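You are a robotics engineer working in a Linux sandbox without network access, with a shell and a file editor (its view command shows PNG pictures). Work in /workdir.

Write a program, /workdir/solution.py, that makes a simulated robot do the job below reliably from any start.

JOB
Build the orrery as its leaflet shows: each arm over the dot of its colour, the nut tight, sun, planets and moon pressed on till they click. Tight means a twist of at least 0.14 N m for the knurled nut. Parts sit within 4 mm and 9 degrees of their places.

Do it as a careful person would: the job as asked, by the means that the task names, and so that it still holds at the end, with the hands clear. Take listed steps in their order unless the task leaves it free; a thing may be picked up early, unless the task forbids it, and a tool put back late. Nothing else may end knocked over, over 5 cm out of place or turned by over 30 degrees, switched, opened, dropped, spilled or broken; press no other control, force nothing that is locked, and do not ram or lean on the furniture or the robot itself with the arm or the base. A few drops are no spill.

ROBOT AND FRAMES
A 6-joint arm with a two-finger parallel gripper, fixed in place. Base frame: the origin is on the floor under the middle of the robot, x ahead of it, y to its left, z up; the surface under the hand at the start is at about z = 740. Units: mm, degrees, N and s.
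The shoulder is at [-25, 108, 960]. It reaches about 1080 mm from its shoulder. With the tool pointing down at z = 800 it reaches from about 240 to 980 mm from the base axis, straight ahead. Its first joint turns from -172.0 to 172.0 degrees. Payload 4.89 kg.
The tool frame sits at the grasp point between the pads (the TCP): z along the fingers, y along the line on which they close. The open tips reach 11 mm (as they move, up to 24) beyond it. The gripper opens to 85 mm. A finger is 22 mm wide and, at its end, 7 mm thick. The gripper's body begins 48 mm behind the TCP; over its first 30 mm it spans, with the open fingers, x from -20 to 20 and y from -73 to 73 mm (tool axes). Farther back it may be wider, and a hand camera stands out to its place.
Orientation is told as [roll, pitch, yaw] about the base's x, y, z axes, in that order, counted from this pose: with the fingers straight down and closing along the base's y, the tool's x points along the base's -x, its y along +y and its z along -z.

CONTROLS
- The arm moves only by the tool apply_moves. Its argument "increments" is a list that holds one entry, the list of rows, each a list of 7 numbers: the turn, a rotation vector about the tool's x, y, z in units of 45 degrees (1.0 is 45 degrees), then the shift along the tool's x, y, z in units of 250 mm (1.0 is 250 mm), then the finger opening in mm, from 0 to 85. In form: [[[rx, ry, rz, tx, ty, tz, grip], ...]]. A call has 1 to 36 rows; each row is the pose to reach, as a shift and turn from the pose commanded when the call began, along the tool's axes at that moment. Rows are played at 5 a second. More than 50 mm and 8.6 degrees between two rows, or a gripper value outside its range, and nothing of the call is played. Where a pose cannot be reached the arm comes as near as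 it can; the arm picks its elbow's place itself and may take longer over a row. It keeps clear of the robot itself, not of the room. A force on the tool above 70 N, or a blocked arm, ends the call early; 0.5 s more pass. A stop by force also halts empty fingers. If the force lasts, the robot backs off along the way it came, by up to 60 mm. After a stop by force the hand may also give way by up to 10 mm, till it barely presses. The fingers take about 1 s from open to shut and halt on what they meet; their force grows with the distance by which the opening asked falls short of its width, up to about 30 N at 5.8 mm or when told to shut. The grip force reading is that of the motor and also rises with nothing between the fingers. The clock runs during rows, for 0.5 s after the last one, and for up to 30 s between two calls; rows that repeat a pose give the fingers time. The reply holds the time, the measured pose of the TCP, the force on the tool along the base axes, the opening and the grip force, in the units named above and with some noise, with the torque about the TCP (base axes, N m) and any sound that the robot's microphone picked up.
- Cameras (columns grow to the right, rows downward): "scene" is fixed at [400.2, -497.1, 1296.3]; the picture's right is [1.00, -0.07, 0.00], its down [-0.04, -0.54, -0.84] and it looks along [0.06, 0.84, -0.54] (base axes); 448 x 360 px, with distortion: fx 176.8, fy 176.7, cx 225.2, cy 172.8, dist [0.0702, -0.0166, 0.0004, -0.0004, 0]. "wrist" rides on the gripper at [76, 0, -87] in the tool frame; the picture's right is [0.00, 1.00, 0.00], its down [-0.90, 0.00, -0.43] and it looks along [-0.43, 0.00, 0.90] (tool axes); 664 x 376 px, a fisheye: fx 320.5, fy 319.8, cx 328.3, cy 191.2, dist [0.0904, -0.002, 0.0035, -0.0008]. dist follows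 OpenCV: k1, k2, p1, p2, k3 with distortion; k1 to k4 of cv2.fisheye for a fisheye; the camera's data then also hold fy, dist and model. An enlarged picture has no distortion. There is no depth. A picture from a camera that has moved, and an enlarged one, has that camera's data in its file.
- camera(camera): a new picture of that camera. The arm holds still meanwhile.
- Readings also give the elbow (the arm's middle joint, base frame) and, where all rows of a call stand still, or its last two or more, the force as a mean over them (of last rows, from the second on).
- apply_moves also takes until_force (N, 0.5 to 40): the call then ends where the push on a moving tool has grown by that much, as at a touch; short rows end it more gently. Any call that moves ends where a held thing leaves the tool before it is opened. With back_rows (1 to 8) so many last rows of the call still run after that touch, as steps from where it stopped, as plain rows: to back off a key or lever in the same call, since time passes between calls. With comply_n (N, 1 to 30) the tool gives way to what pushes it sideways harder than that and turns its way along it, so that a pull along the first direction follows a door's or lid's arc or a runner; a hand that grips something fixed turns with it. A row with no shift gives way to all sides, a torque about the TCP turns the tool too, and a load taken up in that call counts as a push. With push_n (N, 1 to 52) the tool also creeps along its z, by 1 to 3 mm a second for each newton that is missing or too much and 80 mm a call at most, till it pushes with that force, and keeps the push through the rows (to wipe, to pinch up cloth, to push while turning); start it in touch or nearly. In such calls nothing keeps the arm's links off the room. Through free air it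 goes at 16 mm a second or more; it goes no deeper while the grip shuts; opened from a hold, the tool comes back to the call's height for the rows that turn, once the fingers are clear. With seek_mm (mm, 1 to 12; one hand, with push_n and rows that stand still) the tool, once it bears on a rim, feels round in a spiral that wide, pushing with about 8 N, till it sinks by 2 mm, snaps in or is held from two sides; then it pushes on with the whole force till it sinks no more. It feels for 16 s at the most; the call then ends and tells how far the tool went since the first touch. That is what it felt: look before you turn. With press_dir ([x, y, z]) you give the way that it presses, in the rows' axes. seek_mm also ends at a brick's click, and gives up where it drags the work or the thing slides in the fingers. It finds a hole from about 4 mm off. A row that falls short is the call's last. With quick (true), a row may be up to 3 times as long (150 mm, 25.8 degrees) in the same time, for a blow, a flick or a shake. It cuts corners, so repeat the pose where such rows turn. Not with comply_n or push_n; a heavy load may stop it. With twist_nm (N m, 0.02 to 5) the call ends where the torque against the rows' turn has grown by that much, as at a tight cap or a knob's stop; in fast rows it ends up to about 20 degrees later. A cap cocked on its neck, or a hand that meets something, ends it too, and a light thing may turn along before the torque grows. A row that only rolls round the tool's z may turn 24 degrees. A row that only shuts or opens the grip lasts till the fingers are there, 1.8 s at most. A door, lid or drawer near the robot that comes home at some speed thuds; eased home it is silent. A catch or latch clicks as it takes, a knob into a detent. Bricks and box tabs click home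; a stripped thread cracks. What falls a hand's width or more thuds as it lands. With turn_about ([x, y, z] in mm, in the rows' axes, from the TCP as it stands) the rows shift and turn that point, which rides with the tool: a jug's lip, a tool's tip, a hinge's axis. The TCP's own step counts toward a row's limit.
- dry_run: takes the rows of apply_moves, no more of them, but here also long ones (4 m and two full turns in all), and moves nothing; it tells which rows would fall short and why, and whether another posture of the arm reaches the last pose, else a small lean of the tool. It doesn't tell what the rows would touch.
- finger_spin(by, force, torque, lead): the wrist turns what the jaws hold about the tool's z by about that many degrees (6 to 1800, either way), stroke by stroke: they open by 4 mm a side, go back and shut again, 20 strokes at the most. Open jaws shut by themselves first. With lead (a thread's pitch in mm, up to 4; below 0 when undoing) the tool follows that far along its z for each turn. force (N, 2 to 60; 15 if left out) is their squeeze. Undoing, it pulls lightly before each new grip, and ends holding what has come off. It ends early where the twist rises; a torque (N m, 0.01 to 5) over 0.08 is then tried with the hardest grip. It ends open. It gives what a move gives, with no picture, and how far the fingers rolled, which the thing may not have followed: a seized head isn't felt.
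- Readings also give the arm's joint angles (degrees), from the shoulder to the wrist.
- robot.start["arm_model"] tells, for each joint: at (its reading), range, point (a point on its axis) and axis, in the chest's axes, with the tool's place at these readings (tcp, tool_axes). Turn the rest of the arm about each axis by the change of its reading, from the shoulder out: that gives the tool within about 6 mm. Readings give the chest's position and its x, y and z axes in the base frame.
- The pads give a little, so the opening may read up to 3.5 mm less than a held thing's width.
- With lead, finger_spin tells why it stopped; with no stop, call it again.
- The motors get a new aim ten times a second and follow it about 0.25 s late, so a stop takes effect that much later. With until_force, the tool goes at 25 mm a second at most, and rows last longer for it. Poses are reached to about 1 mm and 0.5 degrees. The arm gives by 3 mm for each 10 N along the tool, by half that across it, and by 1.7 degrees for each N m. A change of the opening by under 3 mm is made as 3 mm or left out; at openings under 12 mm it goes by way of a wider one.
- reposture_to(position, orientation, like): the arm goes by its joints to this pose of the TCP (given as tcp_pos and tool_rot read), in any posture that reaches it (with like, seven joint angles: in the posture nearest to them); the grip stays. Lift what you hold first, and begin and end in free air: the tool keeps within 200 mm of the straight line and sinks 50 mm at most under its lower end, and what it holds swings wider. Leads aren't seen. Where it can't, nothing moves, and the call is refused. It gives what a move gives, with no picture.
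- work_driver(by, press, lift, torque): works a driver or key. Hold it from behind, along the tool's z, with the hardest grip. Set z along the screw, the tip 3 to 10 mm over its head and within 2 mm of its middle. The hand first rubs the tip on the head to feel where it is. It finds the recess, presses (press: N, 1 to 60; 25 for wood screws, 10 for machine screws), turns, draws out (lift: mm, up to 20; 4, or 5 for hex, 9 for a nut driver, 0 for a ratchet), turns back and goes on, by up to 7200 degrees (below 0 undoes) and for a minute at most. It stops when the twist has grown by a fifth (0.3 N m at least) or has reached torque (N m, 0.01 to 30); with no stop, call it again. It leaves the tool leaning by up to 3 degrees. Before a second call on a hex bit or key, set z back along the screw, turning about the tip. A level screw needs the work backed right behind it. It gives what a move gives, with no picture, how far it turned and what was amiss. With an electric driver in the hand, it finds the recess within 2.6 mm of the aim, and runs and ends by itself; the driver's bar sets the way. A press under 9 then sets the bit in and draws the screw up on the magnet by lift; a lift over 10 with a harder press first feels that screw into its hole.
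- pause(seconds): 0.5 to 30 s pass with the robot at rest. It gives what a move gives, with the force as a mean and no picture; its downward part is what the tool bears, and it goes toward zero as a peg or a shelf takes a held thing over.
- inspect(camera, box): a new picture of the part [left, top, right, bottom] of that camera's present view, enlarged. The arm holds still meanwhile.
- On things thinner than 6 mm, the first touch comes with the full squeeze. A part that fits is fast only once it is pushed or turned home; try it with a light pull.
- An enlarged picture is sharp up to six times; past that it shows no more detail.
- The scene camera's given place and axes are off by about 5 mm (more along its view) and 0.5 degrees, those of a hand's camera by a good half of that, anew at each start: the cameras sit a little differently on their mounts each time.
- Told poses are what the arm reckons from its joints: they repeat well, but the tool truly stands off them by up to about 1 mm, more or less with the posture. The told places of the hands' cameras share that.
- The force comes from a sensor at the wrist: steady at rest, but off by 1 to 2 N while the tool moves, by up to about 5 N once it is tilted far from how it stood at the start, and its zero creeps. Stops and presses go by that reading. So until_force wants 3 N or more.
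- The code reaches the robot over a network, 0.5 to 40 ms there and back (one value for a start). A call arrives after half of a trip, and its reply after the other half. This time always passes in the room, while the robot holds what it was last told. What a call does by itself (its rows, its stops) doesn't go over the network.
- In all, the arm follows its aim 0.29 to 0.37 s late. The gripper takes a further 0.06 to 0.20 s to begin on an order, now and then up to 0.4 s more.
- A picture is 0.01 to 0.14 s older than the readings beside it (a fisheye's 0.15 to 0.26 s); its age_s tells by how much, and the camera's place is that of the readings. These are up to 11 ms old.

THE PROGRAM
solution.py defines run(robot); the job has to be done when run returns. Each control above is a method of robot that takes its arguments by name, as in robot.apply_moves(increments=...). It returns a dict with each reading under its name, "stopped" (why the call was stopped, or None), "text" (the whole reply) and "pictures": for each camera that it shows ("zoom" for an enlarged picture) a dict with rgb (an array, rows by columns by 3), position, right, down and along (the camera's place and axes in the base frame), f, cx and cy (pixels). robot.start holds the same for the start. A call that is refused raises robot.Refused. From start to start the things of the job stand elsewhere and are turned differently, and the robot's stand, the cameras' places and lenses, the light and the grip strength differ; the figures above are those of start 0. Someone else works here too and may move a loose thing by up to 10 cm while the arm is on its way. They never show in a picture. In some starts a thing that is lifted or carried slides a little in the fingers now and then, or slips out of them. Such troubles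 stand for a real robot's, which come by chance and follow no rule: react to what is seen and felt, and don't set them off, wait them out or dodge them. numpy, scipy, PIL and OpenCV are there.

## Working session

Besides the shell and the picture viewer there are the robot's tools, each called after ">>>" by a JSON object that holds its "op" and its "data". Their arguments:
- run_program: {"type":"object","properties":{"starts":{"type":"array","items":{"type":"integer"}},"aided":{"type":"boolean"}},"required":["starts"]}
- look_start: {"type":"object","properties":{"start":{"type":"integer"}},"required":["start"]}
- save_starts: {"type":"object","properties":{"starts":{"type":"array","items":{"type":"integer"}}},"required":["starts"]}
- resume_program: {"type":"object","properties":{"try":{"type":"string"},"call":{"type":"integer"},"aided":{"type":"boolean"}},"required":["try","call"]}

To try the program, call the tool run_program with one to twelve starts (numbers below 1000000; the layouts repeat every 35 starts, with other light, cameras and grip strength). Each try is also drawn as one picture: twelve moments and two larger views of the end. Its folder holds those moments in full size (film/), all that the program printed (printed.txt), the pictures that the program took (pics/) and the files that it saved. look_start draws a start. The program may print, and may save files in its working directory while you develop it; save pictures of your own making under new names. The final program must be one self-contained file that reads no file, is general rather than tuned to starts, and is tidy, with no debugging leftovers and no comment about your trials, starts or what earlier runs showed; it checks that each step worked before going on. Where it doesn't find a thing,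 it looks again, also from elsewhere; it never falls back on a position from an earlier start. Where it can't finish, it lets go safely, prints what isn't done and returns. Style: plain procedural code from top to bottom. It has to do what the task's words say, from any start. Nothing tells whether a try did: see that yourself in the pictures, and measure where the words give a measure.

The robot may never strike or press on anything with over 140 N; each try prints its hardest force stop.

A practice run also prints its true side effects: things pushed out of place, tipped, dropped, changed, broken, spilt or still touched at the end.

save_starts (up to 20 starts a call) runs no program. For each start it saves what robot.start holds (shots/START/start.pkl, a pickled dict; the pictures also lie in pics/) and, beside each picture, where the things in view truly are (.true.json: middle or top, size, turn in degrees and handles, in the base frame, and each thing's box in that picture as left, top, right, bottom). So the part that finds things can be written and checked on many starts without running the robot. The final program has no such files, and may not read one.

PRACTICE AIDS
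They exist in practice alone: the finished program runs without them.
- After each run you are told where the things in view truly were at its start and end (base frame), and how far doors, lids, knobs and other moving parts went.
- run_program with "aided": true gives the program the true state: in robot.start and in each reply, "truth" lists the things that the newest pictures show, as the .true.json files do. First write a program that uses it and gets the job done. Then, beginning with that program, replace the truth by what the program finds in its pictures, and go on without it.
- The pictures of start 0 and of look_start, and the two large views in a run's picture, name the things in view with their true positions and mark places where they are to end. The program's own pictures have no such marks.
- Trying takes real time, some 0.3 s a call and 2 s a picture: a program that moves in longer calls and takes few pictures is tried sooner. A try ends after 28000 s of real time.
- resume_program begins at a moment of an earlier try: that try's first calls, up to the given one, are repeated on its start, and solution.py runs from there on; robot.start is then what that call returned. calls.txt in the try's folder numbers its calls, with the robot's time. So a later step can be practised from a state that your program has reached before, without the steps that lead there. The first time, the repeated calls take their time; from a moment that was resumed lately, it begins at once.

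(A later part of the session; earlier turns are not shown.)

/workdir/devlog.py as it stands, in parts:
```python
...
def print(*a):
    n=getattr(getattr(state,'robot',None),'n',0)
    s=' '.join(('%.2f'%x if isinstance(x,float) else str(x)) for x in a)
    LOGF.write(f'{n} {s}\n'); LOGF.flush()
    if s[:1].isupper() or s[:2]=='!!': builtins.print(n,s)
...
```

>>> {"op": "run_program", "data": {"starts": [283,288,290,293,297,302,305,309]}}

```text
start 283: the program ran to its end; ended at 1893 s after 726 calls; force stops 0; side effects: none; picture: runs/074_start283/film.png
truly, at the start (base frame, mm): orrery base middle [637.0, 283.0, 812.0], turned -45.0 degrees; gear wheel middle [686.0, -115.0, 745.0], turned -147.0 degrees; purple arm middle [524.0, 403.0, 786.0], turned 72.0 degrees; orange arm middle [442.0, 460.0, 780.0], turned -149.0 degrees; red arm middle [429.0, 570.0, 774.0], turned 45.0 degrees; blue arm middle [443.0, 236.0, 768.0], turned -32.0 degrees; green arm middle [724.0, 456.0, 762.0], turned -140.0 degrees; black arm middle [789.0, 335.0, 756.0], turned 97.0 degrees; purple planet middle [581.0, 155.0, 755.0], turned -75.0 degrees; orange planet middle [637.0, -91.0, 752.0], turned -58.0 degrees; red planet middle [743.0, -56.0, 747.0], turned 82.0 degrees; blue planet middle [927.0, 115.0, 749.0], turned -172.0 degrees; white moon middle [831.0, 255.0, 746.0], turned -103.0 degrees; green planet middle [901.0, 68.0, 748.0], turned 99.0 degrees; black planet middle [720.0, 366.0, 746.0], turned 3.0 degrees; knurled nut middle [586.0, 513.0, 746.0], turned -38.0 degrees
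truly, at the end (base frame, mm): orrery base middle [636.0, 283.0, 812.0], turned -45.0 degrees; gear wheel middle [636.0, 284.0, 785.0], turned 135.0 degrees; purple arm middle [656.0, 351.0, 836.0], turned 74.0 degrees; orange arm middle [679.0, 240.0, 841.0], turned -46.0 degrees; red arm middle [589.0, 270.0, 848.0], turned -165.0 degrees; blue arm middle [690.0, 297.0, 853.0], turned 14.0 degrees; green arm middle [613.0, 306.0, 860.0], turned 135.0 degrees; black arm middle [630.0, 260.0, 866.0], turned -107.0 degrees; purple planet middle [676.0, 420.0, 889.0], turned -155.0 degrees; orange planet middle [723.0, 195.0, 891.0], turned -140.0 degrees; red planet middle [539.0, 256.0, 887.0], turned -135.0 degrees; blue planet middle [720.0, 304.0, 887.0], turned -93.0 degrees; white moon middle [750.0, 312.0, 881.0], turned -153.0 degrees; green planet middle [588.0, 331.0, 889.0], turned 167.0 degrees; black planet middle [622.0, 234.0, 886.0], turned 63.0 degrees; knurled nut middle [636.0, 283.0, 869.0], turned -17.0 degrees
Gear: the fingers did not close on the gear.
Orange arm: the orange arm is no longer in the fingers.
Orange arm: the orange arm is no longer in the fingers.
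The orrery is built.

start 288: the program ran to its end; ended at 2084 s after 801 calls; force stops 0; side effects: none; picture: runs/074_start288/film.png
truly, at the start (base frame, mm): orrery base middle [706.0, 74.0, 812.0], turned -86.0 degrees; gear wheel middle [562.0, -94.0, 745.0], turned -105.0 degrees; purple arm middle [496.0, 195.0, 786.0], turned 95.0 degrees; orange arm middle [748.0, 379.0, 780.0], turned 2.0 degrees; red arm middle [701.0, 440.0, 774.0], turned -6.0 degrees; blue arm middle [782.0, 312.0, 768.0], turned 17.0 degrees; green arm middle [734.0, 206.0, 762.0], turned -25.0 degrees; black arm middle [552.0, 6.0, 756.0], turned -176.0 degrees; purple planet middle [611.0, -72.0, 755.0], turned -177.0 degrees; orange planet middle [718.0, -153.0, 765.0], turned 26.0 degrees; red planet middle [765.0, -83.0, 747.0], turned 75.0 degrees; blue planet middle [569.0, -225.0, 749.0], turned 166.0 degrees; white moon middle [889.0, -118.0, 746.0], turned -19.0 degrees; green planet middle [896.0, -10.0, 748.0], turned -146.0 degrees; black planet middle [828.0, -26.0, 746.0], turned 86.0 degrees; knurled nut middle [782.0, -45.0, 746.0], turned 20.0 degrees
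truly, at the end (base frame, mm): orrery base middle [765.0, 61.0, 812.0], turned -85.0 degrees; gear wheel middle [765.0, 60.0, 785.0], turned 96.0 degrees; purple arm middle [822.0, 101.0, 836.0], turned 35.0 degrees; orange arm middle [771.0, 1.0, 841.0], turned -85.0 degrees; red arm middle [720.0, 81.0, 848.0], turned 156.0 degrees; blue arm middle [815.0, 37.0, 853.0], turned -25.0 degrees; green arm middle [762.0, 93.0, 860.0], turned 95.0 degrees; black arm middle [745.0, 47.0, 866.0], turned -146.0 degrees; purple planet middle [881.0, 143.0, 889.0], turned 127.0 degrees; orange planet middle [777.0, -62.0, 892.0], turned 89.0 degrees; red planet middle [672.0, 102.0, 887.0], turned 28.0 degrees; blue planet middle [842.0, 24.0, 887.0], turned 138.0 degrees; white moon middle [871.0, 10.0, 882.0], turned -157.0 degrees; green planet middle [759.0, 128.0, 889.0], turned -61.0 degrees; black planet middle [722.0, 31.0, 886.0], turned -3.0 degrees; knurled nut middle [765.0, 61.0, 869.0], turned 23.0 degrees
Sun: it is hemmed in, so others go first.
Red planet: it is hemmed in, so others go first.
Sun: the sun is no longer in the fingers.
Sun: the sun is no longer in the fingers.
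Red planet: the hand met something on its way down.
Nut: the nut is no longer in the fingers.
The orrery is built.

start 290: the program ran to its end; ended at 1710 s after 655 calls; force stops 0; side effects: none; picture: runs/074_start290/film.png
truly, at the start (base frame, mm): orrery base middle [696.0, 334.0, 812.0], turned -51.0 degrees; gear wheel middle [628.0, 68.0, 745.0], turned 108.0 degrees; purple arm middle [689.0, 522.0, 786.0], turned -150.0 degrees; orange arm middle [451.0, 460.0, 780.0], turned 31.0 degrees; red arm middle [372.0, 308.0, 774.0], turned -131.0 degrees; blue arm middle [505.0, 393.0, 768.0], turned 65.0 degrees; green arm middle [605.0, 580.0, 762.0], turned -32.0 degrees; black arm middle [817.0, 399.0, 756.0], turned -66.0 degrees; purple planet middle [848.0, 284.0, 755.0], turned -8.0 degrees; orange planet middle [790.0, 248.0, 753.0], turned 49.0 degrees; red planet middle [884.0, 90.0, 747.0], turned -92.0 degrees; blue planet middle [554.0, 189.0, 749.0], turned -100.0 degrees; white moon middle [586.0, 71.0, 751.0], turned 97.0 degrees; green planet middle [623.0, 190.0, 748.0], turned -87.0 degrees; knurled nut middle [542.0, 221.0, 746.0], turned -5.0 degrees; yellow sun middle [788.0, 87.0, 768.0], turned 146.0 degrees
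truly, at the end (base frame, mm): orrery base middle [696.0, 334.0, 812.0], turned -51.0 degrees; gear wheel middle [696.0, 334.0, 785.0], turned 130.0 degrees; purple arm middle [721.0, 399.0, 836.0], turned 69.0 degrees; orange arm middle [734.0, 288.0, 841.0], turned -51.0 degrees; red arm middle [647.0, 326.0, 848.0], turned -171.0 degrees; blue arm middle [751.0, 343.0, 853.0], turned 9.0 degrees; green arm middle [675.0, 360.0, 860.0], turned 129.0 degrees; black arm middle [687.0, 311.0, 866.0], turned -111.0 degrees; purple planet middle [747.0, 467.0, 889.0], turned -128.0 degrees; orange planet middle [773.0, 239.0, 892.0], turned 62.0 degrees; red planet middle [595.0, 317.0, 887.0], turned -7.0 degrees; blue planet middle [780.0, 348.0, 887.0], turned 157.0 degrees; white moon middle [812.0, 353.0, 881.0], turned 152.0 degrees; green planet middle [653.0, 387.0, 888.0], turned 93.0 degrees; black planet middle [677.0, 286.0, 886.0], turned -51.0 degrees; knurled nut middle [696.0, 334.0, 869.0], turned -114.0 degrees
Red planet: it is hemmed in, so others go first.
The orrery is built.

start 293: the program ran to its end; ended at 2568 s after 986 calls; force stops 0; side effects: none; picture: runs/074_start293/film.png
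truly, at the start (base frame, mm): orrery base middle [698.0, 267.0, 812.0], turned -49.0 degrees; gear wheel middle [759.0, 151.0, 745.0], turned -33.0 degrees; purple arm middle [580.0, 386.0, 786.0], turned 39.0 degrees; orange arm middle [485.0, 481.0, 780.0], turned 73.0 degrees; red arm middle [464.0, 174.0, 774.0], turned 147.0 degrees; blue arm middle [558.0, 439.0, 768.0], turned 48.0 degrees; green arm middle [523.0, 256.0, 762.0], turned -134.0 degrees; black arm middle [636.0, 96.0, 756.0], turned -88.0 degrees; purple planet middle [760.0, 115.0, 758.0], turned 153.0 degrees; orange planet middle [978.0, 62.0, 753.0], turned 171.0 degrees; red planet middle [1086.0, 93.0, 747.0], turned -142.0 degrees; blue planet middle [790.0, 402.0, 749.0], turned -86.0 degrees; green planet middle [803.0, 29.0, 748.0], turned 36.0 degrees; black planet middle [880.0, 384.0, 746.0], turned -8.0 degrees; knurled nut middle [1054.0, 103.0, 746.0], turned -62.0 degrees; yellow sun middle [602.0, 171.0, 756.0], turned 146.0 degrees
truly, at the end (base frame, mm): orrery base middle [698.0, 267.0, 812.0], turned -49.0 degrees; gear wheel middle [698.0, 267.0, 785.0], turned 71.0 degrees; purple arm middle [722.0, 333.0, 836.0], turned 70.0 degrees; orange arm middle [737.0, 221.0, 841.0], turned -50.0 degrees; red arm middle [649.0, 257.0, 848.0], turned -170.0 degrees; blue arm middle [753.0, 277.0, 853.0], turned 10.0 degrees; green arm middle [676.0, 291.0, 860.0], turned 132.0 degrees; black arm middle [690.0, 244.0, 866.0], turned -110.0 degrees; purple planet middle [746.0, 401.0, 889.0], turned 47.0 degrees; orange planet middle [778.0, 173.0, 892.0], turned 35.0 degrees; red planet middle [598.0, 248.0, 887.0], turned 124.0 degrees; blue planet middle [782.0, 282.0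, 887.0], turned -26.0 degrees; white moon middle [814.0, 287.0, 881.0], turned -65.0 degrees; green planet middle [653.0, 317.0, 889.0], turned 44.0 degrees; black planet middle [680.0, 218.0, 886.0], turned 80.0 degrees; knurled nut middle [698.0, 267.0, 869.0], turned -111.0 degrees
Orange planet: it is hemmed in, so others go first.
Green planet: the green planet is no longer in the fingers.
Black planet: something stands where the part was to be set down.
Setting down: there is no room to set the black planet down.
Setting down: there is no room to set the black planet down.
Setting down: there is no room to set the black planet down.
Setting down: there is no room to set the black planet down.
Black arm: there is no way to take the black arm for mounting.
The orrery is built.

start 297: the program ran to its end; ended at 1874 s after 733 calls; force stops 0; side effects: none; picture: runs/074_start297/film.png
truly, at the start (base frame, mm): orrery base middle [782.0, 202.0, 812.0], turned -51.0 degrees; gear wheel middle [769.0, 20.0, 745.0], turned 159.0 degrees; purple arm middle [734.0, 374.0, 786.0], turned 44.0 degrees; orange arm middle [633.0, 376.0, 780.0], turned 55.0 degrees; red arm middle [558.0, 428.0, 774.0], turned 62.0 degrees; blue arm middle [613.0, 143.0, 768.0], turned 144.0 degrees; green arm middle [851.0, 399.0, 762.0], turned 38.0 degrees; black arm middle [620.0, 251.0, 756.0], turned -161.0 degrees; purple planet middle [1060.0, 178.0, 755.0], turned -15.0 degrees; orange planet middle [905.0, 140.0, 753.0], turned -43.0 degrees; red planet middle [719.0, 43.0, 747.0], turned -105.0 degrees; blue planet middle [1051.0, 26.0, 749.0], turned 147.0 degrees; white moon middle [836.0, 72.0, 746.0], turned 146.0 degrees; green planet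 middle [874.0, 297.0, 748.0], turned -145.0 degrees; black planet middle [975.0, 269.0, 746.0], turned 35.0 degrees; knurled nut middle [928.0, 284.0, 746.0], turned 138.0 degrees
truly, at the end (base frame, mm): orrery base middle [782.0, 202.0, 812.0], turned -51.0 degrees; gear wheel middle [782.0, 202.0, 785.0], turned 66.0 degrees; purple arm middle [807.0, 267.0, 836.0], turned 69.0 degrees; orange arm middle [820.0, 155.0, 841.0], turned -51.0 degrees; red arm middle [733.0, 193.0, 848.0], turned -171.0 degrees; blue arm middle [837.0, 211.0, 854.0], turned 10.0 degrees; green arm middle [761.0, 227.0, 860.0], turned 130.0 degrees; black arm middle [773.0, 178.0, 866.0], turned -112.0 degrees; purple planet middle [833.0, 334.0, 889.0], turned -55.0 degrees; orange planet middle [859.0, 106.0, 892.0], turned -72.0 degrees; red planet middle [682.0, 184.0, 887.0], turned 52.0 degrees; blue planet middle [865.0, 215.0, 888.0], turned -100.0 degrees; white moon middle [839.0, 328.0, 746.0], turned 19.0 degrees; green planet middle [738.0, 254.0, 888.0], turned 116.0 degrees; black planet middle [762.0, 153.0, 885.0], turned 151.0 degrees; knurled nut middle [782.0, 202.0, 869.0], turned 31.0 degrees
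Blue planet: it is hemmed in, so others go first.
Moon: the moon is not on its pin.
Moon: there is no way to take the moon for mounting.
Moon: there is no way to take the moon for mounting.
Moon: there is no way to take the moon for mounting.
Moon: there is no way to take the moon for mounting.
Moon: there is no way to take the moon for mounting.
Moon: there is no way to take the moon for mounting.
Not mounted: moon.

start 302: the program ran to its end; ended at 1867 s after 724 calls; force stops 0; side effects: none; picture: runs/074_start302/film.png
truly, at the start (base frame, mm): orrery base middle [486.0, 642.0, 812.0], turned 134.0 degrees; gear wheel middle [294.0, 465.0, 745.0], turned -130.0 degrees; purple arm middle [286.0, 950.0, 786.0], turned -9.0 degrees; orange arm middle [108.0, 800.0, 780.0], turned 25.0 degrees; red arm middle [310.0, 759.0, 774.0], turned -132.0 degrees; blue arm middle [166.0, 746.0, 768.0], turned 42.0 degrees; green arm middle [374.0, 565.0, 762.0], turned -70.0 degrees; black arm middle [279.0, 584.0, 756.0], turned -142.0 degrees; purple planet middle [635.0, 446.0, 755.0], turned 62.0 degrees; orange planet middle [635.0, 570.0, 753.0], turned 103.0 degrees; red planet middle [562.0, 501.0, 759.0], turned -24.0 degrees; blue planet middle [428.0, 344.0, 749.0], turned 18.0 degrees; white moon middle [430.0, 486.0, 746.0], turned 145.0 degrees; green planet middle [713.0, 532.0, 748.0], turned -148.0 degrees; black planet middle [375.0, 484.0, 746.0], turned -76.0 degrees; knurled nut middle [749.0, 482.0, 746.0], turned -30.0 degrees
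truly, at the end (base frame, mm): orrery base middle [487.0, 642.0, 812.0], turned 134.0 degrees; gear wheel middle [487.0, 642.0, 785.0], turned -170.0 degrees; purple arm middle [467.0, 575.0, 836.0], turned -106.0 degrees; orange arm middle [444.0, 686.0, 841.0], turned 134.0 degrees; red arm middle [535.0, 655.0, 848.0], turned 14.0 degrees; blue arm middle [433.0, 629.0, 853.0], turned -166.0 degrees; green arm middle [510.0, 619.0, 860.0], turned -45.0 degrees; black arm middle [493.0, 666.0, 866.0], turned 74.0 degrees; purple planet middle [447.0, 506.0, 889.0], turned -57.0 degrees; orange planet middle [400.0, 731.0, 891.0], turned -109.0 degrees; blue planet middle [404.0, 622.0, 887.0], turned 117.0 degrees; white moon middle [373.0, 614.0, 882.0], turned -42.0 degrees; green planet middle [534.0, 594.0, 888.0], turned -171.0 degrees; black planet middle [501.0, 692.0, 886.0], turned -152.0 degrees; knurled nut middle [487.0, 642.0, 869.0], turned -12.0 degrees; yellow sun middle [487.0, 642.0, 898.0], turned 116.0 degrees
Sun: it is hemmed in, so others go first.
Red planet: it is hemmed in, so others go first.
Moon: the fingers did not close on the moon.
The orrery is built.

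start 305: the program ran to its end; ended at 1739 s after 657 calls; force stops 0; side effects: none; picture: runs/074_start305/film.png
truly, at the start (base frame, mm): orrery base middle [686.0, 241.0, 812.0], turned -45.0 degrees; gear wheel middle [981.0, 50.0, 745.0], turned 40.0 degrees; purple arm middle [689.0, 453.0, 786.0], turned -69.0 degrees; orange arm middle [505.0, 435.0, 780.0], turned 73.0 degrees; red arm middle [362.0, 364.0, 774.0], turned 82.0 degrees; blue arm middle [493.0, 290.0, 768.0], turned -54.0 degrees; green arm middle [548.0, 83.0, 762.0], turned -36.0 degrees; black arm middle [615.0, 361.0, 756.0], turned -146.0 degrees; purple planet middle [755.0, 40.0, 767.0], turned 1.0 degrees; orange planet middle [849.0, 153.0, 764.0], turned -133.0 degrees; red planet middle [802.0, 298.0, 747.0], turned -110.0 degrees; blue planet middle [730.0, -1.0, 749.0], turned -50.0 degrees; white moon middle [735.0, 122.0, 746.0], turned 66.0 degrees; green planet middle [675.0, 100.0, 748.0], turned -141.0 degrees; black planet middle [993.0, 199.0, 746.0], turned -39.0 degrees; knurled nut middle [901.0, 267.0, 746.0], turned 97.0 degrees
truly, at the end (base frame, mm): orrery base middle [686.0, 241.0, 812.0], turned -45.0 degrees; gear wheel middle [686.0, 240.0, 785.0], turned -165.0 degrees; purple arm middle [704.0, 308.0, 836.0], turned 74.0 degrees; orange arm middle [728.0, 198.0, 841.0], turned -45.0 degrees; red arm middle [638.0, 227.0, 848.0], turned -165.0 degrees; blue arm middle [740.0, 255.0, 853.0], turned 15.0 degrees; green arm middle [663.0, 264.0, 860.0], turned 135.0 degrees; black arm middle [679.0, 217.0, 866.0], turned -106.0 degrees; purple planet middle [724.0, 377.0, 889.0], turned 60.0 degrees; orange planet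 middle [772.0, 153.0, 892.0], turned -16.0 degrees; red planet middle [588.0, 213.0, 887.0], turned -64.0 degrees; blue planet middle [769.0, 262.0, 887.0], turned -65.0 degrees; green planet middle [638.0, 289.0, 888.0], turned 96.0 degrees; black planet middle [672.0, 191.0, 886.0], turned 84.0 degrees; knurled nut middle [686.0, 241.0, 869.0], turned 52.0 degrees; yellow sun middle [686.0, 241.0, 898.0], turned 63.0 degrees
Orange planet: it is hemmed in, so others go first.
The orrery is built.

start 309: the program ran to its end; ended at 2024 s after 793 calls; force stops 0; side effects: none; picture: runs/074_start309/film.png
truly, at the start (base frame, mm): orrery base middle [686.0, 240.0, 812.0], turned -45.0 degrees; gear wheel middle [614.0, 115.0, 745.0], turned -128.0 degrees; purple arm middle [505.0, 355.0, 786.0], turned 142.0 degrees; orange arm middle [521.0, 497.0, 780.0], turned -136.0 degrees; red arm middle [334.0, 381.0, 774.0], turned 34.0 degrees; blue arm middle [424.0, 179.0, 768.0], turned -84.0 degrees; green arm middle [675.0, 489.0, 762.0], turned -122.0 degrees; black arm middle [751.0, 366.0, 756.0], turned 50.0 degrees; purple planet middle [890.0, 171.0, 767.0], turned 171.0 degrees; orange planet middle [800.0, -30.0, 753.0], turned -49.0 degrees; red planet middle [802.0, 188.0, 759.0], turned 161.0 degrees; blue planet middle [731.0, 1.0, 749.0], turned 174.0 degrees; white moon middle [592.0, 62.0, 746.0], turned -88.0 degrees; green planet middle [798.0, 282.0, 748.0], turned -117.0 degrees; black planet middle [881.0, 255.0, 746.0], turned 120.0 degrees; knurled nut middle [549.0, 192.0, 746.0], turned -74.0 degrees
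truly, at the end (base frame, mm): orrery base middle [686.0, 240.0, 812.0], turned -45.0 degrees; gear wheel middle [686.0, 240.0, 785.0], turned 133.0 degrees; purple arm middle [704.0, 308.0, 836.0], turned 75.0 degrees; orange arm middle [729.0, 198.0, 841.0], turned -45.0 degrees; red arm middle [638.0, 228.0, 848.0], turned -165.0 degrees; blue arm middle [740.0, 255.0, 853.0], turned 15.0 degrees; green arm middle [663.0, 264.0, 860.0], turned 135.0 degrees; black arm middle [679.0, 217.0, 866.0], turned -106.0 degrees; purple planet middle [722.0, 378.0, 889.0], turned 91.0 degrees; orange planet middle [773.0, 153.0, 892.0], turned -173.0 degrees; red planet middle [588.0, 214.0, 887.0], turned 163.0 degrees; blue planet middle [769.0, 262.0, 887.0], turned -12.0 degrees; green planet middle [638.0, 289.0, 889.0], turned -76.0 degrees; black planet middle [672.0, 191.0, 886.0], turned 15.0 degrees; knurled nut middle [686.0, 240.0, 869.0], turned -66.0 degrees; yellow sun middle [686.0, 240.0, 898.0], turned -15.0 degrees
Sun: it is hemmed in, so others go first.
Red planet: it is hemmed in, so others go first.
Black planet: the black planet is no longer in the fingers.
Nut: the nut is no longer in the fingers.
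Nut: the nut is no longer in the fingers.
The orrery is built.
```

```bash
cd /workdir && ls runs/074_start297 runs/074_start297/film; ls runs/074_start297/pics | wc -l; ls runs/074_start297/pics | tail -120 | tr '\n' ' '; cat runs/074_start297/printed.txt; sed -n 400,560p runs/074_start297/calls.txt | cut -c1-200
```

```text
runs/074_start297:
calls.txt
film
film.png
pics
printed.txt
solution.py

runs/074_start297/film:
00_0s.png
01_72s.png
02_110s.png
03_183s.png
04_266s.png
05_434s.png
06_605s.png
07_895s.png
08_1054s.png
09_1365s.png
10_1600s.png
11_1874s.png
360
500_zoom.json 500_zoom.png 502_zoom.json 502_zoom.png 504_zoom.json 504_zoom.png 506_zoom.json 506_zoom.png 512_zoom.json 512_zoom.png 514_zoom.json 514_zoom.png 516_zoom.json 516_zoom.png 531_zoom.json 531_zoom.png 533_zoom.json 533_zoom.png 539_zoom.json 539_zoom.png 541_zoom.json 541_zoom.png 543_zoom.json 543_zoom.png 560_zoom.json 560_zoom.png 562_zoom.json 562_zoom.png 568_zoom.json 568_zoom.png 570_zoom.json 570_zoom.png 572_zoom.json 572_zoom.png 586_zoom.json 586_zoom.png 589_zoom.json 589_zoom.png 592_zoom.json 592_zoom.png 594_zoom.json 594_zoom.png 596_zoom.json 596_zoom.png 598_zoom.json 598_zoom.png 600_zoom.json 600_zoom.png 602_zoom.json 602_zoom.png 604_zoom.json 604_zoom.png 606_zoom.json 606_zoom.png 608_zoom.json 608_zoom.png 610_zoom.json 610_zoom.png 612_zoom.json 612_zoom.png 614_zoom.json 614_zoom.png 616_zoom.json 616_zoom.png 618_zoom.json 618_zoom.png 620_zoom.json 620_zoom.png 622_zoom.json 622_zoom.png 624_zoom.json 624_zoom.png 626_zoom.json 626_zoom.png 632_zoom.json 632_zoom.png 635_zoom.json 635_zoom.png 637_zoom.json 637_zoom.png 651_zoom.json 651_zoom.png 653_zoom.json 653_zoom.png 659_zoom.json 659_zoom.png 661_zoom.json 661_zoom.png 663_zoom.json 663_zoom.png 680_zoom.json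 680_zoom.png 682_zoom.json 682_zoom.png 688_zoom.json 688_zoom.png 690_zoom.json 690_zoom.png 692_zoom.json 692_zoom.png 708_zoom.json 708_zoom.png 711_zoom.json 711_zoom.png 717_zoom.json 717_zoom.png 719_zoom.json 719_zoom.png 721_zoom.json 721_zoom.png 735_zoom.json 735_zoom.png 737_zoom.json 737_zoom.png 743_zoom.json 743_zoom.png 745_zoom.json 745_zoom.png 748_zoom.json 748_zoom.png Blue planet: it is hemmed in, so others go first.
Moon: the moon is not on its pin.
Moon: there is no way to take the moon for mounting.
Moon: there is no way to take the moon for mounting.
Moon: there is no way to take the moon for mounting.
Moon: there is no way to take the moon for mounting.
Moon: there is no way to take the moon for mounting.
Moon: there is no way to take the moon for mounting.
Not mounted: moon.
400 974.1 s inspect
401 975.8 s apply_moves
402 977.8 s apply_moves
403 979.4 s apply_moves
404 982.0 s apply_moves
405 983.9 s apply_moves
406 987.0 s apply_moves
407 988.2 s apply_moves
408 988.3 s inspect
409 991.7 s apply_moves
410 991.8 s inspect
411 998.6 s apply_moves
412 1005.7 s apply_moves
413 1007.3 s apply_moves
414 1008.9 s apply_moves
415 1012.6 s apply_moves
416 1013.8 s apply_moves
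417 1013.8 s inspect
418 1013.9 s inspect
419 1015.6 s apply_moves
420 1017.8 s apply_moves
421 1019.4 s apply_moves
422 1021.2 s apply_moves
423 1022.9 s apply_moves
424 1026.0 s apply_moves
425 1026.0 s inspect
426 1029.7 s apply_moves
427 1030.9 s apply_moves
428 1030.9 s inspect
429 1038.6 s apply_moves
430 1045.7 s apply_moves
431 1047.3 s apply_moves
432 1049.0 s apply_moves
433 1053.6 s apply_moves
434 1053.7 s inspect
435 1053.8 s inspect
436 1055.3 s apply_moves
437 1058.3 s apply_moves
438 1060.1 s apply_moves
439 1061.3 s apply_moves
440 1115.0 s finger_spin
441 1116.3 s apply_moves
442 1168.6 s finger_spin
443 1169.8 s apply_moves
444 1229.2 s finger_spin
445 1231.9 s apply_moves
446 1231.9 s inspect
447 1235.3 s apply_moves
448 1235.4 s inspect
449 1240.6 s apply_moves
450 1240.6 s inspect
451 1244.1 s apply_moves
452 1244.1 s inspect
453 1250.4 s apply_moves
454 1257.3 s apply_moves
455 1258.9 s apply_moves
456 1260.5 s apply_moves
457 1264.8 s apply_moves
458 1264.9 s inspect
459 1268.3 s apply_moves
460 1268.3 s inspect
461 1272.5 s apply_moves
462 1272.6 s inspect
463 1274.6 s apply_moves
464 1276.4 s apply_moves
465 1281.8 s apply_moves
466 1284.0 s apply_moves
467 1285.4 s apply_moves
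468 1286.6 s apply_moves
469 1287.8 s apply_moves
470 1289.3 s apply_moves
471 1291.5 s apply_moves
472 1292.9 s apply_moves
473 1294.7 s apply_moves
474 1297.6 s apply_moves
475 1300.5 s apply_moves
476 1300.5 s inspect
477 1304.0 s apply_moves
478 1304.0 s inspect
479 1312.7 s apply_moves
480 1319.6 s apply_moves
481 1321.2 s apply_moves
482 1322.8 s apply_moves
483 1328.9 s apply_moves
484 1329.0 s inspect
485 1332.4 s apply_moves
486 1332.5 s inspect
487 1336.6 s apply_moves
488 1336.6 s inspect
489 1338.6 s apply_moves
490 1340.5 s apply_moves
491 1345.9 s apply_moves
492 1348.1 s apply_moves
493 1349.5 s apply_moves
494 1350.7 s apply_moves
495 1351.9 s apply_moves
496 1353.5 s apply_moves
497 1355.8 s apply_moves
498 1357.2 s apply_moves
499 1359.0 s apply_moves
500 1360.4 s apply_moves
501 1362.2 s apply_moves
502 1365.1 s apply_moves
503 1368.2 s apply_moves
504 1368.3 s inspect
505 1371.8 s apply_moves
506 1371.8 s inspect
507 1378.1 s apply_moves
508 1385.0 s apply_moves
509 1386.6 s apply_moves
510 1388.2 s apply_moves
511 1392.5 s apply_moves
512 1392.5 s inspect
513 1395.9 s apply_moves
514 1396.0 s inspect
515 1400.7 s apply_moves
516 1400.7 s inspect
517 1402.9 s apply_moves
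518 1404.8 s apply_moves
519 1410.2 s apply_moves
520 1412.4 s apply_moves
521 1413.6 s apply_moves
522 1414.8 s apply_moves
523 1416.0 s apply_moves
524 1417.5 s apply_moves
525 1420.3 s apply_moves
526 1421.5 s apply_moves
527 1422.9 s apply_moves
528 1425.7 s apply_moves
529 1427.5 s apply_moves
530 1427.5 s inspect
531 1433.0 s apply_moves
532 1435.7 s apply_moves
533 1435.8 s inspect
534 1441.9 s apply_moves
535 1441.9 s inspect
536 1446.0 s apply_moves
537 1446.0 s inspect
538 1449.1 s apply_moves
539 1449.1 s inspect
540 1451.8 s apply_moves
541 1451.8 s inspect
542 1454.8 s apply_moves
543 1454.8 s inspect
544 1456.8 s apply_moves
545 1456.9 s inspect
546 1461.0 s apply_moves
547 1461.0 s inspect
548 1463.0 s apply_moves
549 1463.1 s inspect
550 1467.1 s apply_moves
551 1467.1 s inspect
552 1469.2 s apply_moves
553 1469.2 s inspect
554 1473.5 s apply_moves
555 1473.5 s inspect
556 1475.6 s apply_moves
557 1475.6 s inspect
558 1479.9 s apply_moves
559 1479.9 s inspect
560 1482.0 s apply_moves
```

View /workdir/runs/074_start297/film.png

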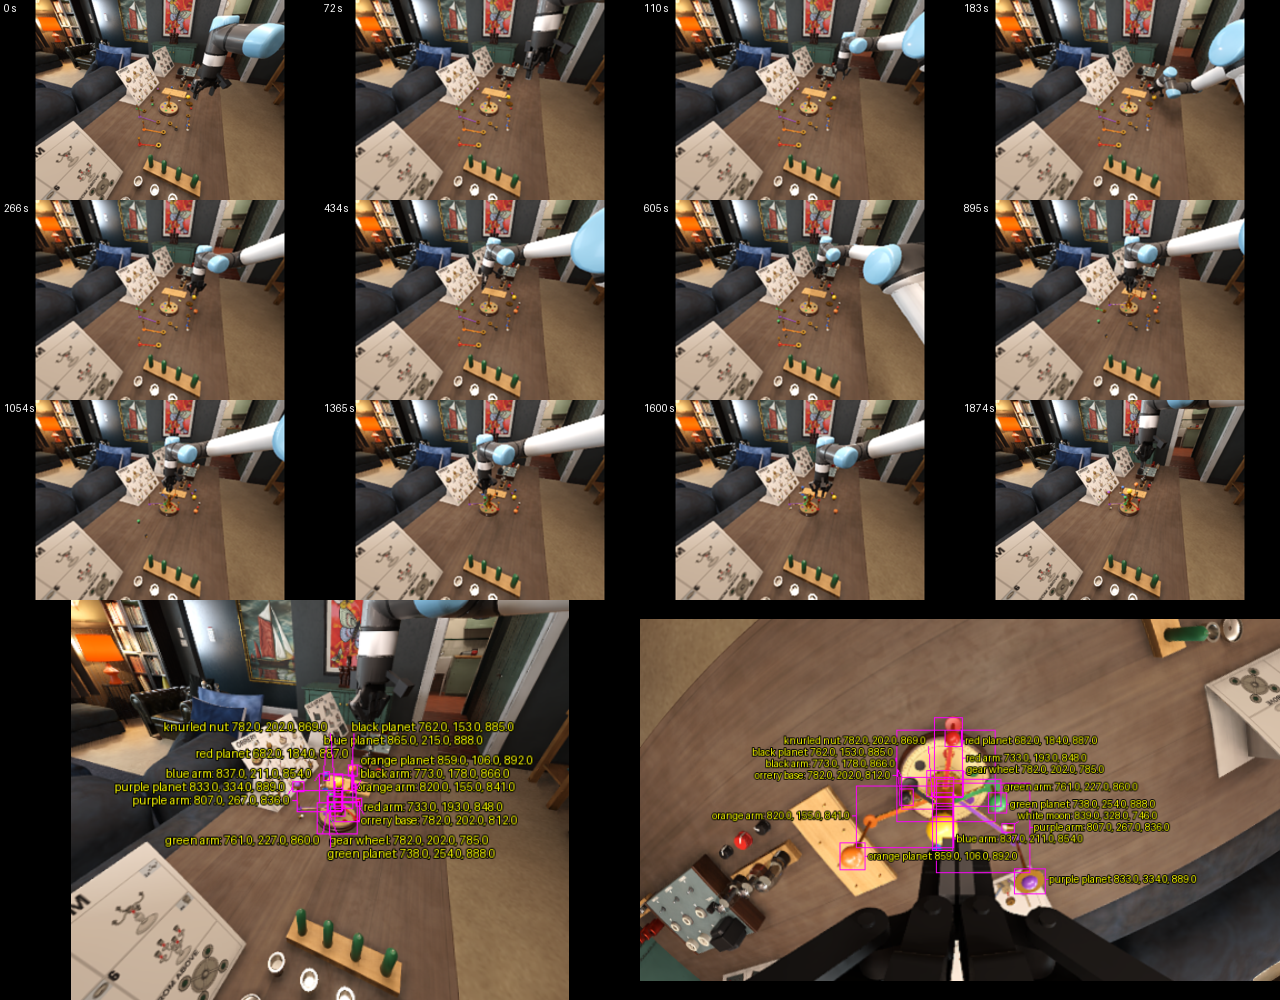

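```bash
cd /workdir && python3 - <<'E'
from PIL import Image
ims=[Image.open(f'runs/074_start297/pics/{n}_zoom.png').convert('RGB') for n in (560,562,568,570,572,586,589,592,594,596)]
print([i.size for i in ims])
W=Image.new('RGB',(5*380,2*380))
for k,i in enumerate(ims):
    i=i.copy(); i.thumbnail((380,380)); W.paste(i,((k%5)*380,(k//5)*380))
W.save('/tmp/m.png')
E
cat mkstate.py; cat m_press.py; cat src/k_grip.py
```

```text
[(664, 664), (664, 664), (664, 664), (664, 664), (664, 664), (664, 664), (664, 664), (664, 664), (664, 664), (664, 664)]
import sys
from dev import *
def calib(run):
    begin(Stub(int(run.split('start')[1])))
    PC=pic_calls(run)
    V=[pic(f) for c,f in PC[:8] if 'zoom' in f][:5]
    w=pic(PC[0][1]); place=spot_dial(w,on_level(w,w.centre,DIAL),480)
    state.wood=wood_of(w,place); places=[]
    for v in V:
        place,q=fit_dial(v,np.r_[place[:3],0.0],12); places.append(place)
    place,mount,err=fit_mount(V,places)
    state.base,state.mount,state.dots=place,mount,read_dots(V,place)
    return dict(base=place.tolist(),mount=mount.tolist(),wood=state.wood.tolist(),dots={k:float(v) for k,v in state.dots.items()},err=float(err))
if __name__=='__main__': print(calib(sys.argv[1]))
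_stand=stand
def stand(rows,**o):
    r=_stand(rows,**o)
    if o.get('push_n'): tell2('push %d'%o['push_n'])
    return r
def run(robot):
    part=at_pin(robot,S274,'orange planet'); print('at',part.at); tell2('start')
    press_home(part); tell2('end')
# ---------------------------------------------------------------- taking and setting down
# A grasp has the tool's pose, how far short of it the hand may stop (leeway), the width between the pads,
# the least that this may come to, the opening beforehand, and a cost.

def ring_grasp(part, at, yaw, lean):
    """An arm is taken by the hub with one finger over its bar, the gear and the nut by the rim."""
    R, slope = tool_frame(yaw, lean), np.radians(abs(lean))
    offset = 7.0 if (part.kind == "gear" and lean) or (part.kind == "arm" and abs(lean) > 30) else 0.0
    tips = 5.2 + 2.5 * np.tan(slope) + offset / 12 if part.kind == "arm" else 2.0 + (11 - offset) * np.sin(slope)
    p = at_height(at, rest_level(at[2]) + tips) + R[:, 0] * np.sign(lean) * offset - R[:, 2] * tip_reach(part.width)
    return Record(p=p, R=R, width=part.width, least=part.width, cost=abs(lean) / 40, leeway=2.5)


def ball_grasp(part, at, axes, yaw, lean, inset=11.0, deepest=8.0):
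    """The pads on the ball, at most inset from their lower long edge, with the fingers just clear of the ground."""
    R, cos, sin = tool_frame(yaw, lean), np.cos(np.radians(lean)), abs(np.sin(np.radians(lean)))
    room = at[2] - rest_level(cloud(part, at, axes)[:, 2].min()) - 1.3
    inset = min(inset, room / (cos + sin)) if lean else inset
    deep = min((room - inset * sin) / cos, 0.8 * part.radius, deepest)
    p = at + R[:, 2] * (deep - tip_reach(part.width)) + R[:, 0] * np.copysign(11 - inset, lean)
    cost = abs(lean) / 40 + max(0.0, 4 - min(deep, inset, 22 - inset))
    return Record(p=p, R=R, width=part.width, least=part.width, cost=cost, leeway=max(deep / cos - 0.5, 2.5))


def loose_grasp(part, at, axes, yaw, lean, inset):
    """A grasp round a lying sphere and whatever of its sleeve comes between the pads. It may turn as they shut."""
    grasp = ball_grasp(part, at, axes, yaw, lean, inset)
    x, y, _ = ((cloud(part, at, axes) - grasp.p) @ grasp.R).T
    low, high = min(y[np.abs(x) < 12].min(), -part.radius), max(y[np.abs(x) < 12].max(), part.radius)
    deeper = tip_reach(grasp.width) - tip_reach(min(high - low, grasp.width))
    grasp.p = grasp.p + grasp.R @ [0, (low + high) / 2, deeper]
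    grasp.width, grasp.least = high - low, 2 * part.radius
    grasp.cost += min(abs(wrapped(yaw - bearing(axes[:, 2]), 180)) / 15, 3.5) + 0.5 * (inset != 11)
    return grasp


def tilt_of(axes):
    return angle_between(axes[:, 2], UP)


def is_lying(part, axes):
    return tilt_of(axes) > (20 if part.kind == "sphere" else 7)


def tilted(part, axes, R, tilt):
    """The axes of a part in a tool with orientation R, turned the least way to this tilt. An arm's bar comes level."""
    if part.kind == "arm":
        axes = swing(axes[:, 0], at_height(axes[:, 0], 0)) @ axes
    hinge = np.cross(axes[:, 2], UP) if tilt_of(axes) < 160 else -R[:, 1]
    return turn(hinge, tilt_of(axes) - tilt) @ axes


def rest_level(z):
    """The height of what a thing rests on, given its lowest point as measured."""
    return TABLE if z < TABLE + 2.5 else z


def firm_grasps(part, at, axes):
    """The grasps that are good for mounting an upright part."""
    if part.kind == "arm":
        return [ring_grasp(part, at, bearing(axes[:, 0]) + side, lean)
                for side in (90, -90) for lean in (0, 12, -12, 24, -24)]
    if part.kind == "sphere":
        return [ball_grasp(part, at, axes, yaw, lean) for yaw in range(0, 360, 15) for lean in (0, 18, -18, -32, -42)]
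    return [ring_grasp(part, at, yaw, lean) for yaw in range(0, 360, 15) for lean in (0, 18, -18, -32)]


def all_grasps(part, at, axes):
    """The grasps that are good for moving a part to another place. Those askew of an arm's bar reach farther out."""
    grasps = []
    if part.kind != "sphere" and is_lying(part, axes):
        return grasps
    if part.kind == "arm":
        for askew in (-28, -20, -12, -5, 5, 12, 20, 28):
            for side, lean in ((90, 35), (90, -35), (-90, 35), (-90, -35)):
                grasps.append(ring_grasp(part, at, bearing(axes[:, 0]) + side + askew, lean))
                grasps[-1].cost += 4 + abs(askew) / 2
    if part.kind == "sphere" and not is_lying(part, axes):
        grasps = [ball_grasp(part, at, axes, yaw, lean, inset, deepest) for yaw in range(0, 360, 15)
                  for lean in (0, 18, -18, -32, 35) for inset, deepest in ((4, 8), (18, 8), (4, 2.5), (11, 2.5))]
        for grasp in grasps:
            grasp.cost += 1.0
    if part.kind != "sphere" or not 20 < tilt_of(axes) < 160:
        return grasps + firm_grasps(part, at, axes)
    ways = ((0, 11), (0, 5), (0, 17), (15, 11), (-15, 11), (30, 11), (-30, 11), (45, 11), (-42, 11))
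    return [loose_grasp(part, at, axes, bearing(axes[:, 2]) + off, lean, inset)
            for off in range(0, 360, 15) for lean, inset in ways]


def leaning_grasps(part, at, axes):
    """Grasps of a lying sphere from which the hand can turn it upright, or on its side if it is upside down."""
    grasps, tilt = [], 75.0 if tilt_of(axes) > 120 else 0.0
    for yaw in range(0, 360, 30) if tilt_of(axes) > 168 else [bearing(axes[:, 2])]:
        for final in (38, 30, 45):
            lean = tilt_of(axes) - tilt - final
            grasps.append(ball_grasp(part, at, axes, yaw, lean))
            grasps[-1].cost += abs(final - 38) / 20 - abs(lean) / 40
            grasps[-1].tilt = tilt
    return grasps


def handles(part, at, axes):
    """Where a ring can be pinched: the line or spot between the pads, the width there and the way of closing."""
    drums = [(0, 0, 6 if part.kind == "gear" else 12, part.width)]
    if part.kind == "arm":
        drums += [(x, part.collar - 3, part.collar, 2 * COLLAR_RADIUS) for x in part.posts]
        drums += [(x, z, z + 6, 2 * POST_RADIUS)
                  for x in part.posts for z in np.linspace(13, part.collar - 16, 3) if z > 12]
        for x in np.linspace(28, part.reach - 25, 3):
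            core = at + np.linspace([x - 5, 0, 2], [x + 5, 0, 2], 7) @ axes.T
            for i, width in ((1, 8.0), (2, BAR_HEIGHT)):
                yield from ((core, width, sign * axes[:, i]) for sign in (1, -1))
    for x, low, high, width in drums:
        core = at + np.linspace([x, 0, low], [x, 0, high], 7) @ axes.T
        yield from ((core, width, closing) for closing in heading(np.arange(0, 360, 15)) @ axes.T)
        if high - low > 10:
            yield from ((core[[3]], high - low, closing) for closing in (axes[:, 2], -axes[:, 2]))


def pinches(points, core, width, R, up):
    """Places for the tool, with a cost, where its pads close on core and its fingers clear the rest of points.

    The fingers also clear the table, both now and once the part is turned so that up points upwards.
    """
    boxes, reach = np.array(hand_boxes(width + 1.5) + hand_boxes(width + 12)), tip_reach(width)
    corners = np.array([[x, y * (width / 2 + 9), 0] for x in (11, -11) for y in (1, -1)]) @ R.T
    for aside in (0, 3, -3, 6, -6, 8.5, -8.5, 11, -11):
        end = core.mean(0) + R[:, 0] * aside
        room = min((((end + corners) @ normal).min() - floor - 1.1) / -(R[:, 2] @ normal)
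                   for normal, floor in ((UP, TABLE), (up, (points @ up).min())))
        for deep in (deep for deep in (min(room, 8), 5.5, 3.3, 1) if 0.9 < deep <= room):
            p = end + R[:, 2] * (deep - reach)
            x, _, z = ((core - p) @ R).T
            cover = np.mean((np.abs(x) < 9.2) & (z < reach - 1.8))
            if cover > 0.4:
                local = (points - p) @ R
                local[:, 1] = np.abs(local[:, 1])
                inside = (local[:, None] > boxes[:, 0] - [1, 0, 0]) & (local[:, None] < boxes[:, 1] + 1)
                if not inside.all(-1).any():
                    yield 2 * (1 - cover) + abs(aside) / 12 + (8 - deep) / 5, p
                    break


def righting_grasps(part, at, axes):
    """Grasps of a fallen ring, each with the least tilt at which the hand can leave it on the table.

    From a small tilt it falls flat by itself; else it is laid on its side for the next grasp.
    """
    points, grasps = cloud(part, at, axes), []
    tilts = (0, 12, 24, 95) if part.kind == "arm" else (0, 15, 30, 45, 90)
    for core, width, closing in handles(part, at, axes):
        near = points[length(points - core.mean(0)) < 75]
        for lean in (0, 15, -15, 30, -30, 45, -45) if abs(closing[2]) < 0.45 else ():
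            ahead = turn(closing, lean) @ unit(closing * closing[2] - UP)
            R = np.c_[np.cross(closing, ahead), closing, ahead]
            for tilt in tilts:
                up = UP @ tilted(part, axes, R, tilt) @ axes.T
                places = list(pinches(np.vstack([near, points[(points @ up).argmin()]]), core, width, R, up)
                              if -ahead @ up > 0.67 and abs(closing @ up) < 0.4 else ())
                if places:
                    cost, p = min(places, key=lambda place: place[0])
                    cost += tilt / 10 + abs(lean) / 40 + 3 * abs(closing[2]) + 1.0 * (width < 13)
                    grasps.append(Record(p=p, R=R, width=width, least=width, tilt=tilt, cost=cost, leeway=2.5))
                    break
    return grasps


def best_grasp(part, grasps, maps, more_cost=None):
    """The grasp that is freest of other things, or None if none is within reach."""
    rated = []
    for grasp in grasps:
        if within_reach(grasp.p, grasp.R):
            grasp.cost += 5 * sum(length(p - grasp.p) < 15 and angle_between(R[:, 0], grasp.R[:, 0]) < 25
                                  for p, R in part.failed)
            costs = {}
            for spare, fee in ((11, 0.0), (6, 1.2)):
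                hand = hand_shape(round(grasp.width), round(grasp.width + spare))
                costs[spare] = crowding(maps, grasp.p, grasp.R, hand) + fee
            spare = min(costs, key=costs.get)
            grasp.opening, grasp.cost = max(grasp.width + spare, 15), grasp.cost + costs[spare]
            rated.append(grasp)
    best = None
    for grasp in sorted(rated, key=lambda one: one.cost):
        if best is None or grasp.cost < best.cost:
            grasp.cost += more_cost(grasp) if more_cost else 0.0
            best = grasp if best is None or grasp.cost < best.cost else best
    return best if best and best.cost < np.inf else None


def take(part, grasp):
    print('take', part.name, 'cost %.1f lean %.0f' % (grasp.cost, angle_between(grasp.R[:, 2], -UP)), grasp.opening, grasp.p) #dbg
    part.failed.append((grasp.p, grasp.R))
    state.grip = grasp.opening
    approach(grasp.p, grasp.R, grasp.leeway)
    set_grip(0)
    print('width', state.width, grasp.width) #dbg
    if not max(grasp.least - 4.5, 1.0) < state.width < grasp.width + 3.0:
        set_grip(grasp.opening)
        raise Trouble(f"the fingers did not close on the {part.name}")
    part.failed.pop()
    state.held, state.hold = part, (state.R.T @ (part.at - state.p), state.R.T @ part.axes)
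    move(state.p + UP * 20, step=7)


def let_go():
    part = state.held
    part.at, part.axes = held_pose()
    state.held = None
    set_grip(state.width + 12)


def plan_setting_down(part, tilt, next_cost):
    """A free spot and a turn in which to set the held part down, so that it is easy to take next."""
    maps, axes, best = obstacles(part), tilted(part, held_pose()[1], state.R, tilt), Record(cost=np.inf)
    body = np.vstack([hand_shape(round(state.width), round(state.width + 12)), cloud(part, *state.hold)[::3]])
    roll = posture(*state.aim).joints[5]
    for i, spot in enumerate(free_spots(part, 42 if part.kind == "sphere" else 55)):
        for yaw in range(0, 360, 20):
            turned = turn(UP, yaw) @ axes
            at = on_table(part, spot, turned)
            p, R = pose_for(state.hold, at, turned)
            if within_reach(p, R):
                cost = 0.06 * i + abs(posture(p, R).joints[5] - roll) / 500 + crowding(maps, p + UP * 2, R, body)
                if cost < best.cost:
                    cost += next_cost(at, turned) if next_cost else 0.0
                    best = Record(cost=cost, at=at, axes=turned) if cost < best.cost else best
        if best.cost < 0.06 * i + 0.8:
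            break
    if best.cost == np.inf:
        raise Trouble(f"there is no room to set the {part.name} down")
    print('set down', part.name, 'cost %.1f' % best.cost, best.at) #dbg
    return best


def set_down(tilt, next_cost=None):
    """Sets the held part on a free spot of the table, with this tilt, and lets go of it."""
    part = state.held
    plan = plan_setting_down(part, tilt, next_cost)
    state.table[cells(plan.at)] = False
    approach(*pose_for(state.hold, plan.at + UP * 22, plan.axes))
    if part.kind == "sphere" and not tilt:
        see_held()
    axes = held_pose()[1]
    p, R = pose_for(state.hold, plan.at, swing(axes[:, 2], plan.axes[:, 2]) @ axes)
    if not reachable(p, R) or crowding(obstacles(part), p + UP * 2, R, hand_shape(round(state.width)), 0) > 3:
        p, R = pose_for(state.hold, on_table(part, plan.at, axes), axes)
    move(p + UP * 14, R)
    if move(p - UP * 16, R, step=2, until_force=3):
        raise Trouble("the table was not felt under the part")
    print('touch', state.p - p) #dbg
    if state.p[2] > p[2] + (10 if tilt else 6):
        raise Trouble("something stands where the part was to be set down")
    let_go()
```

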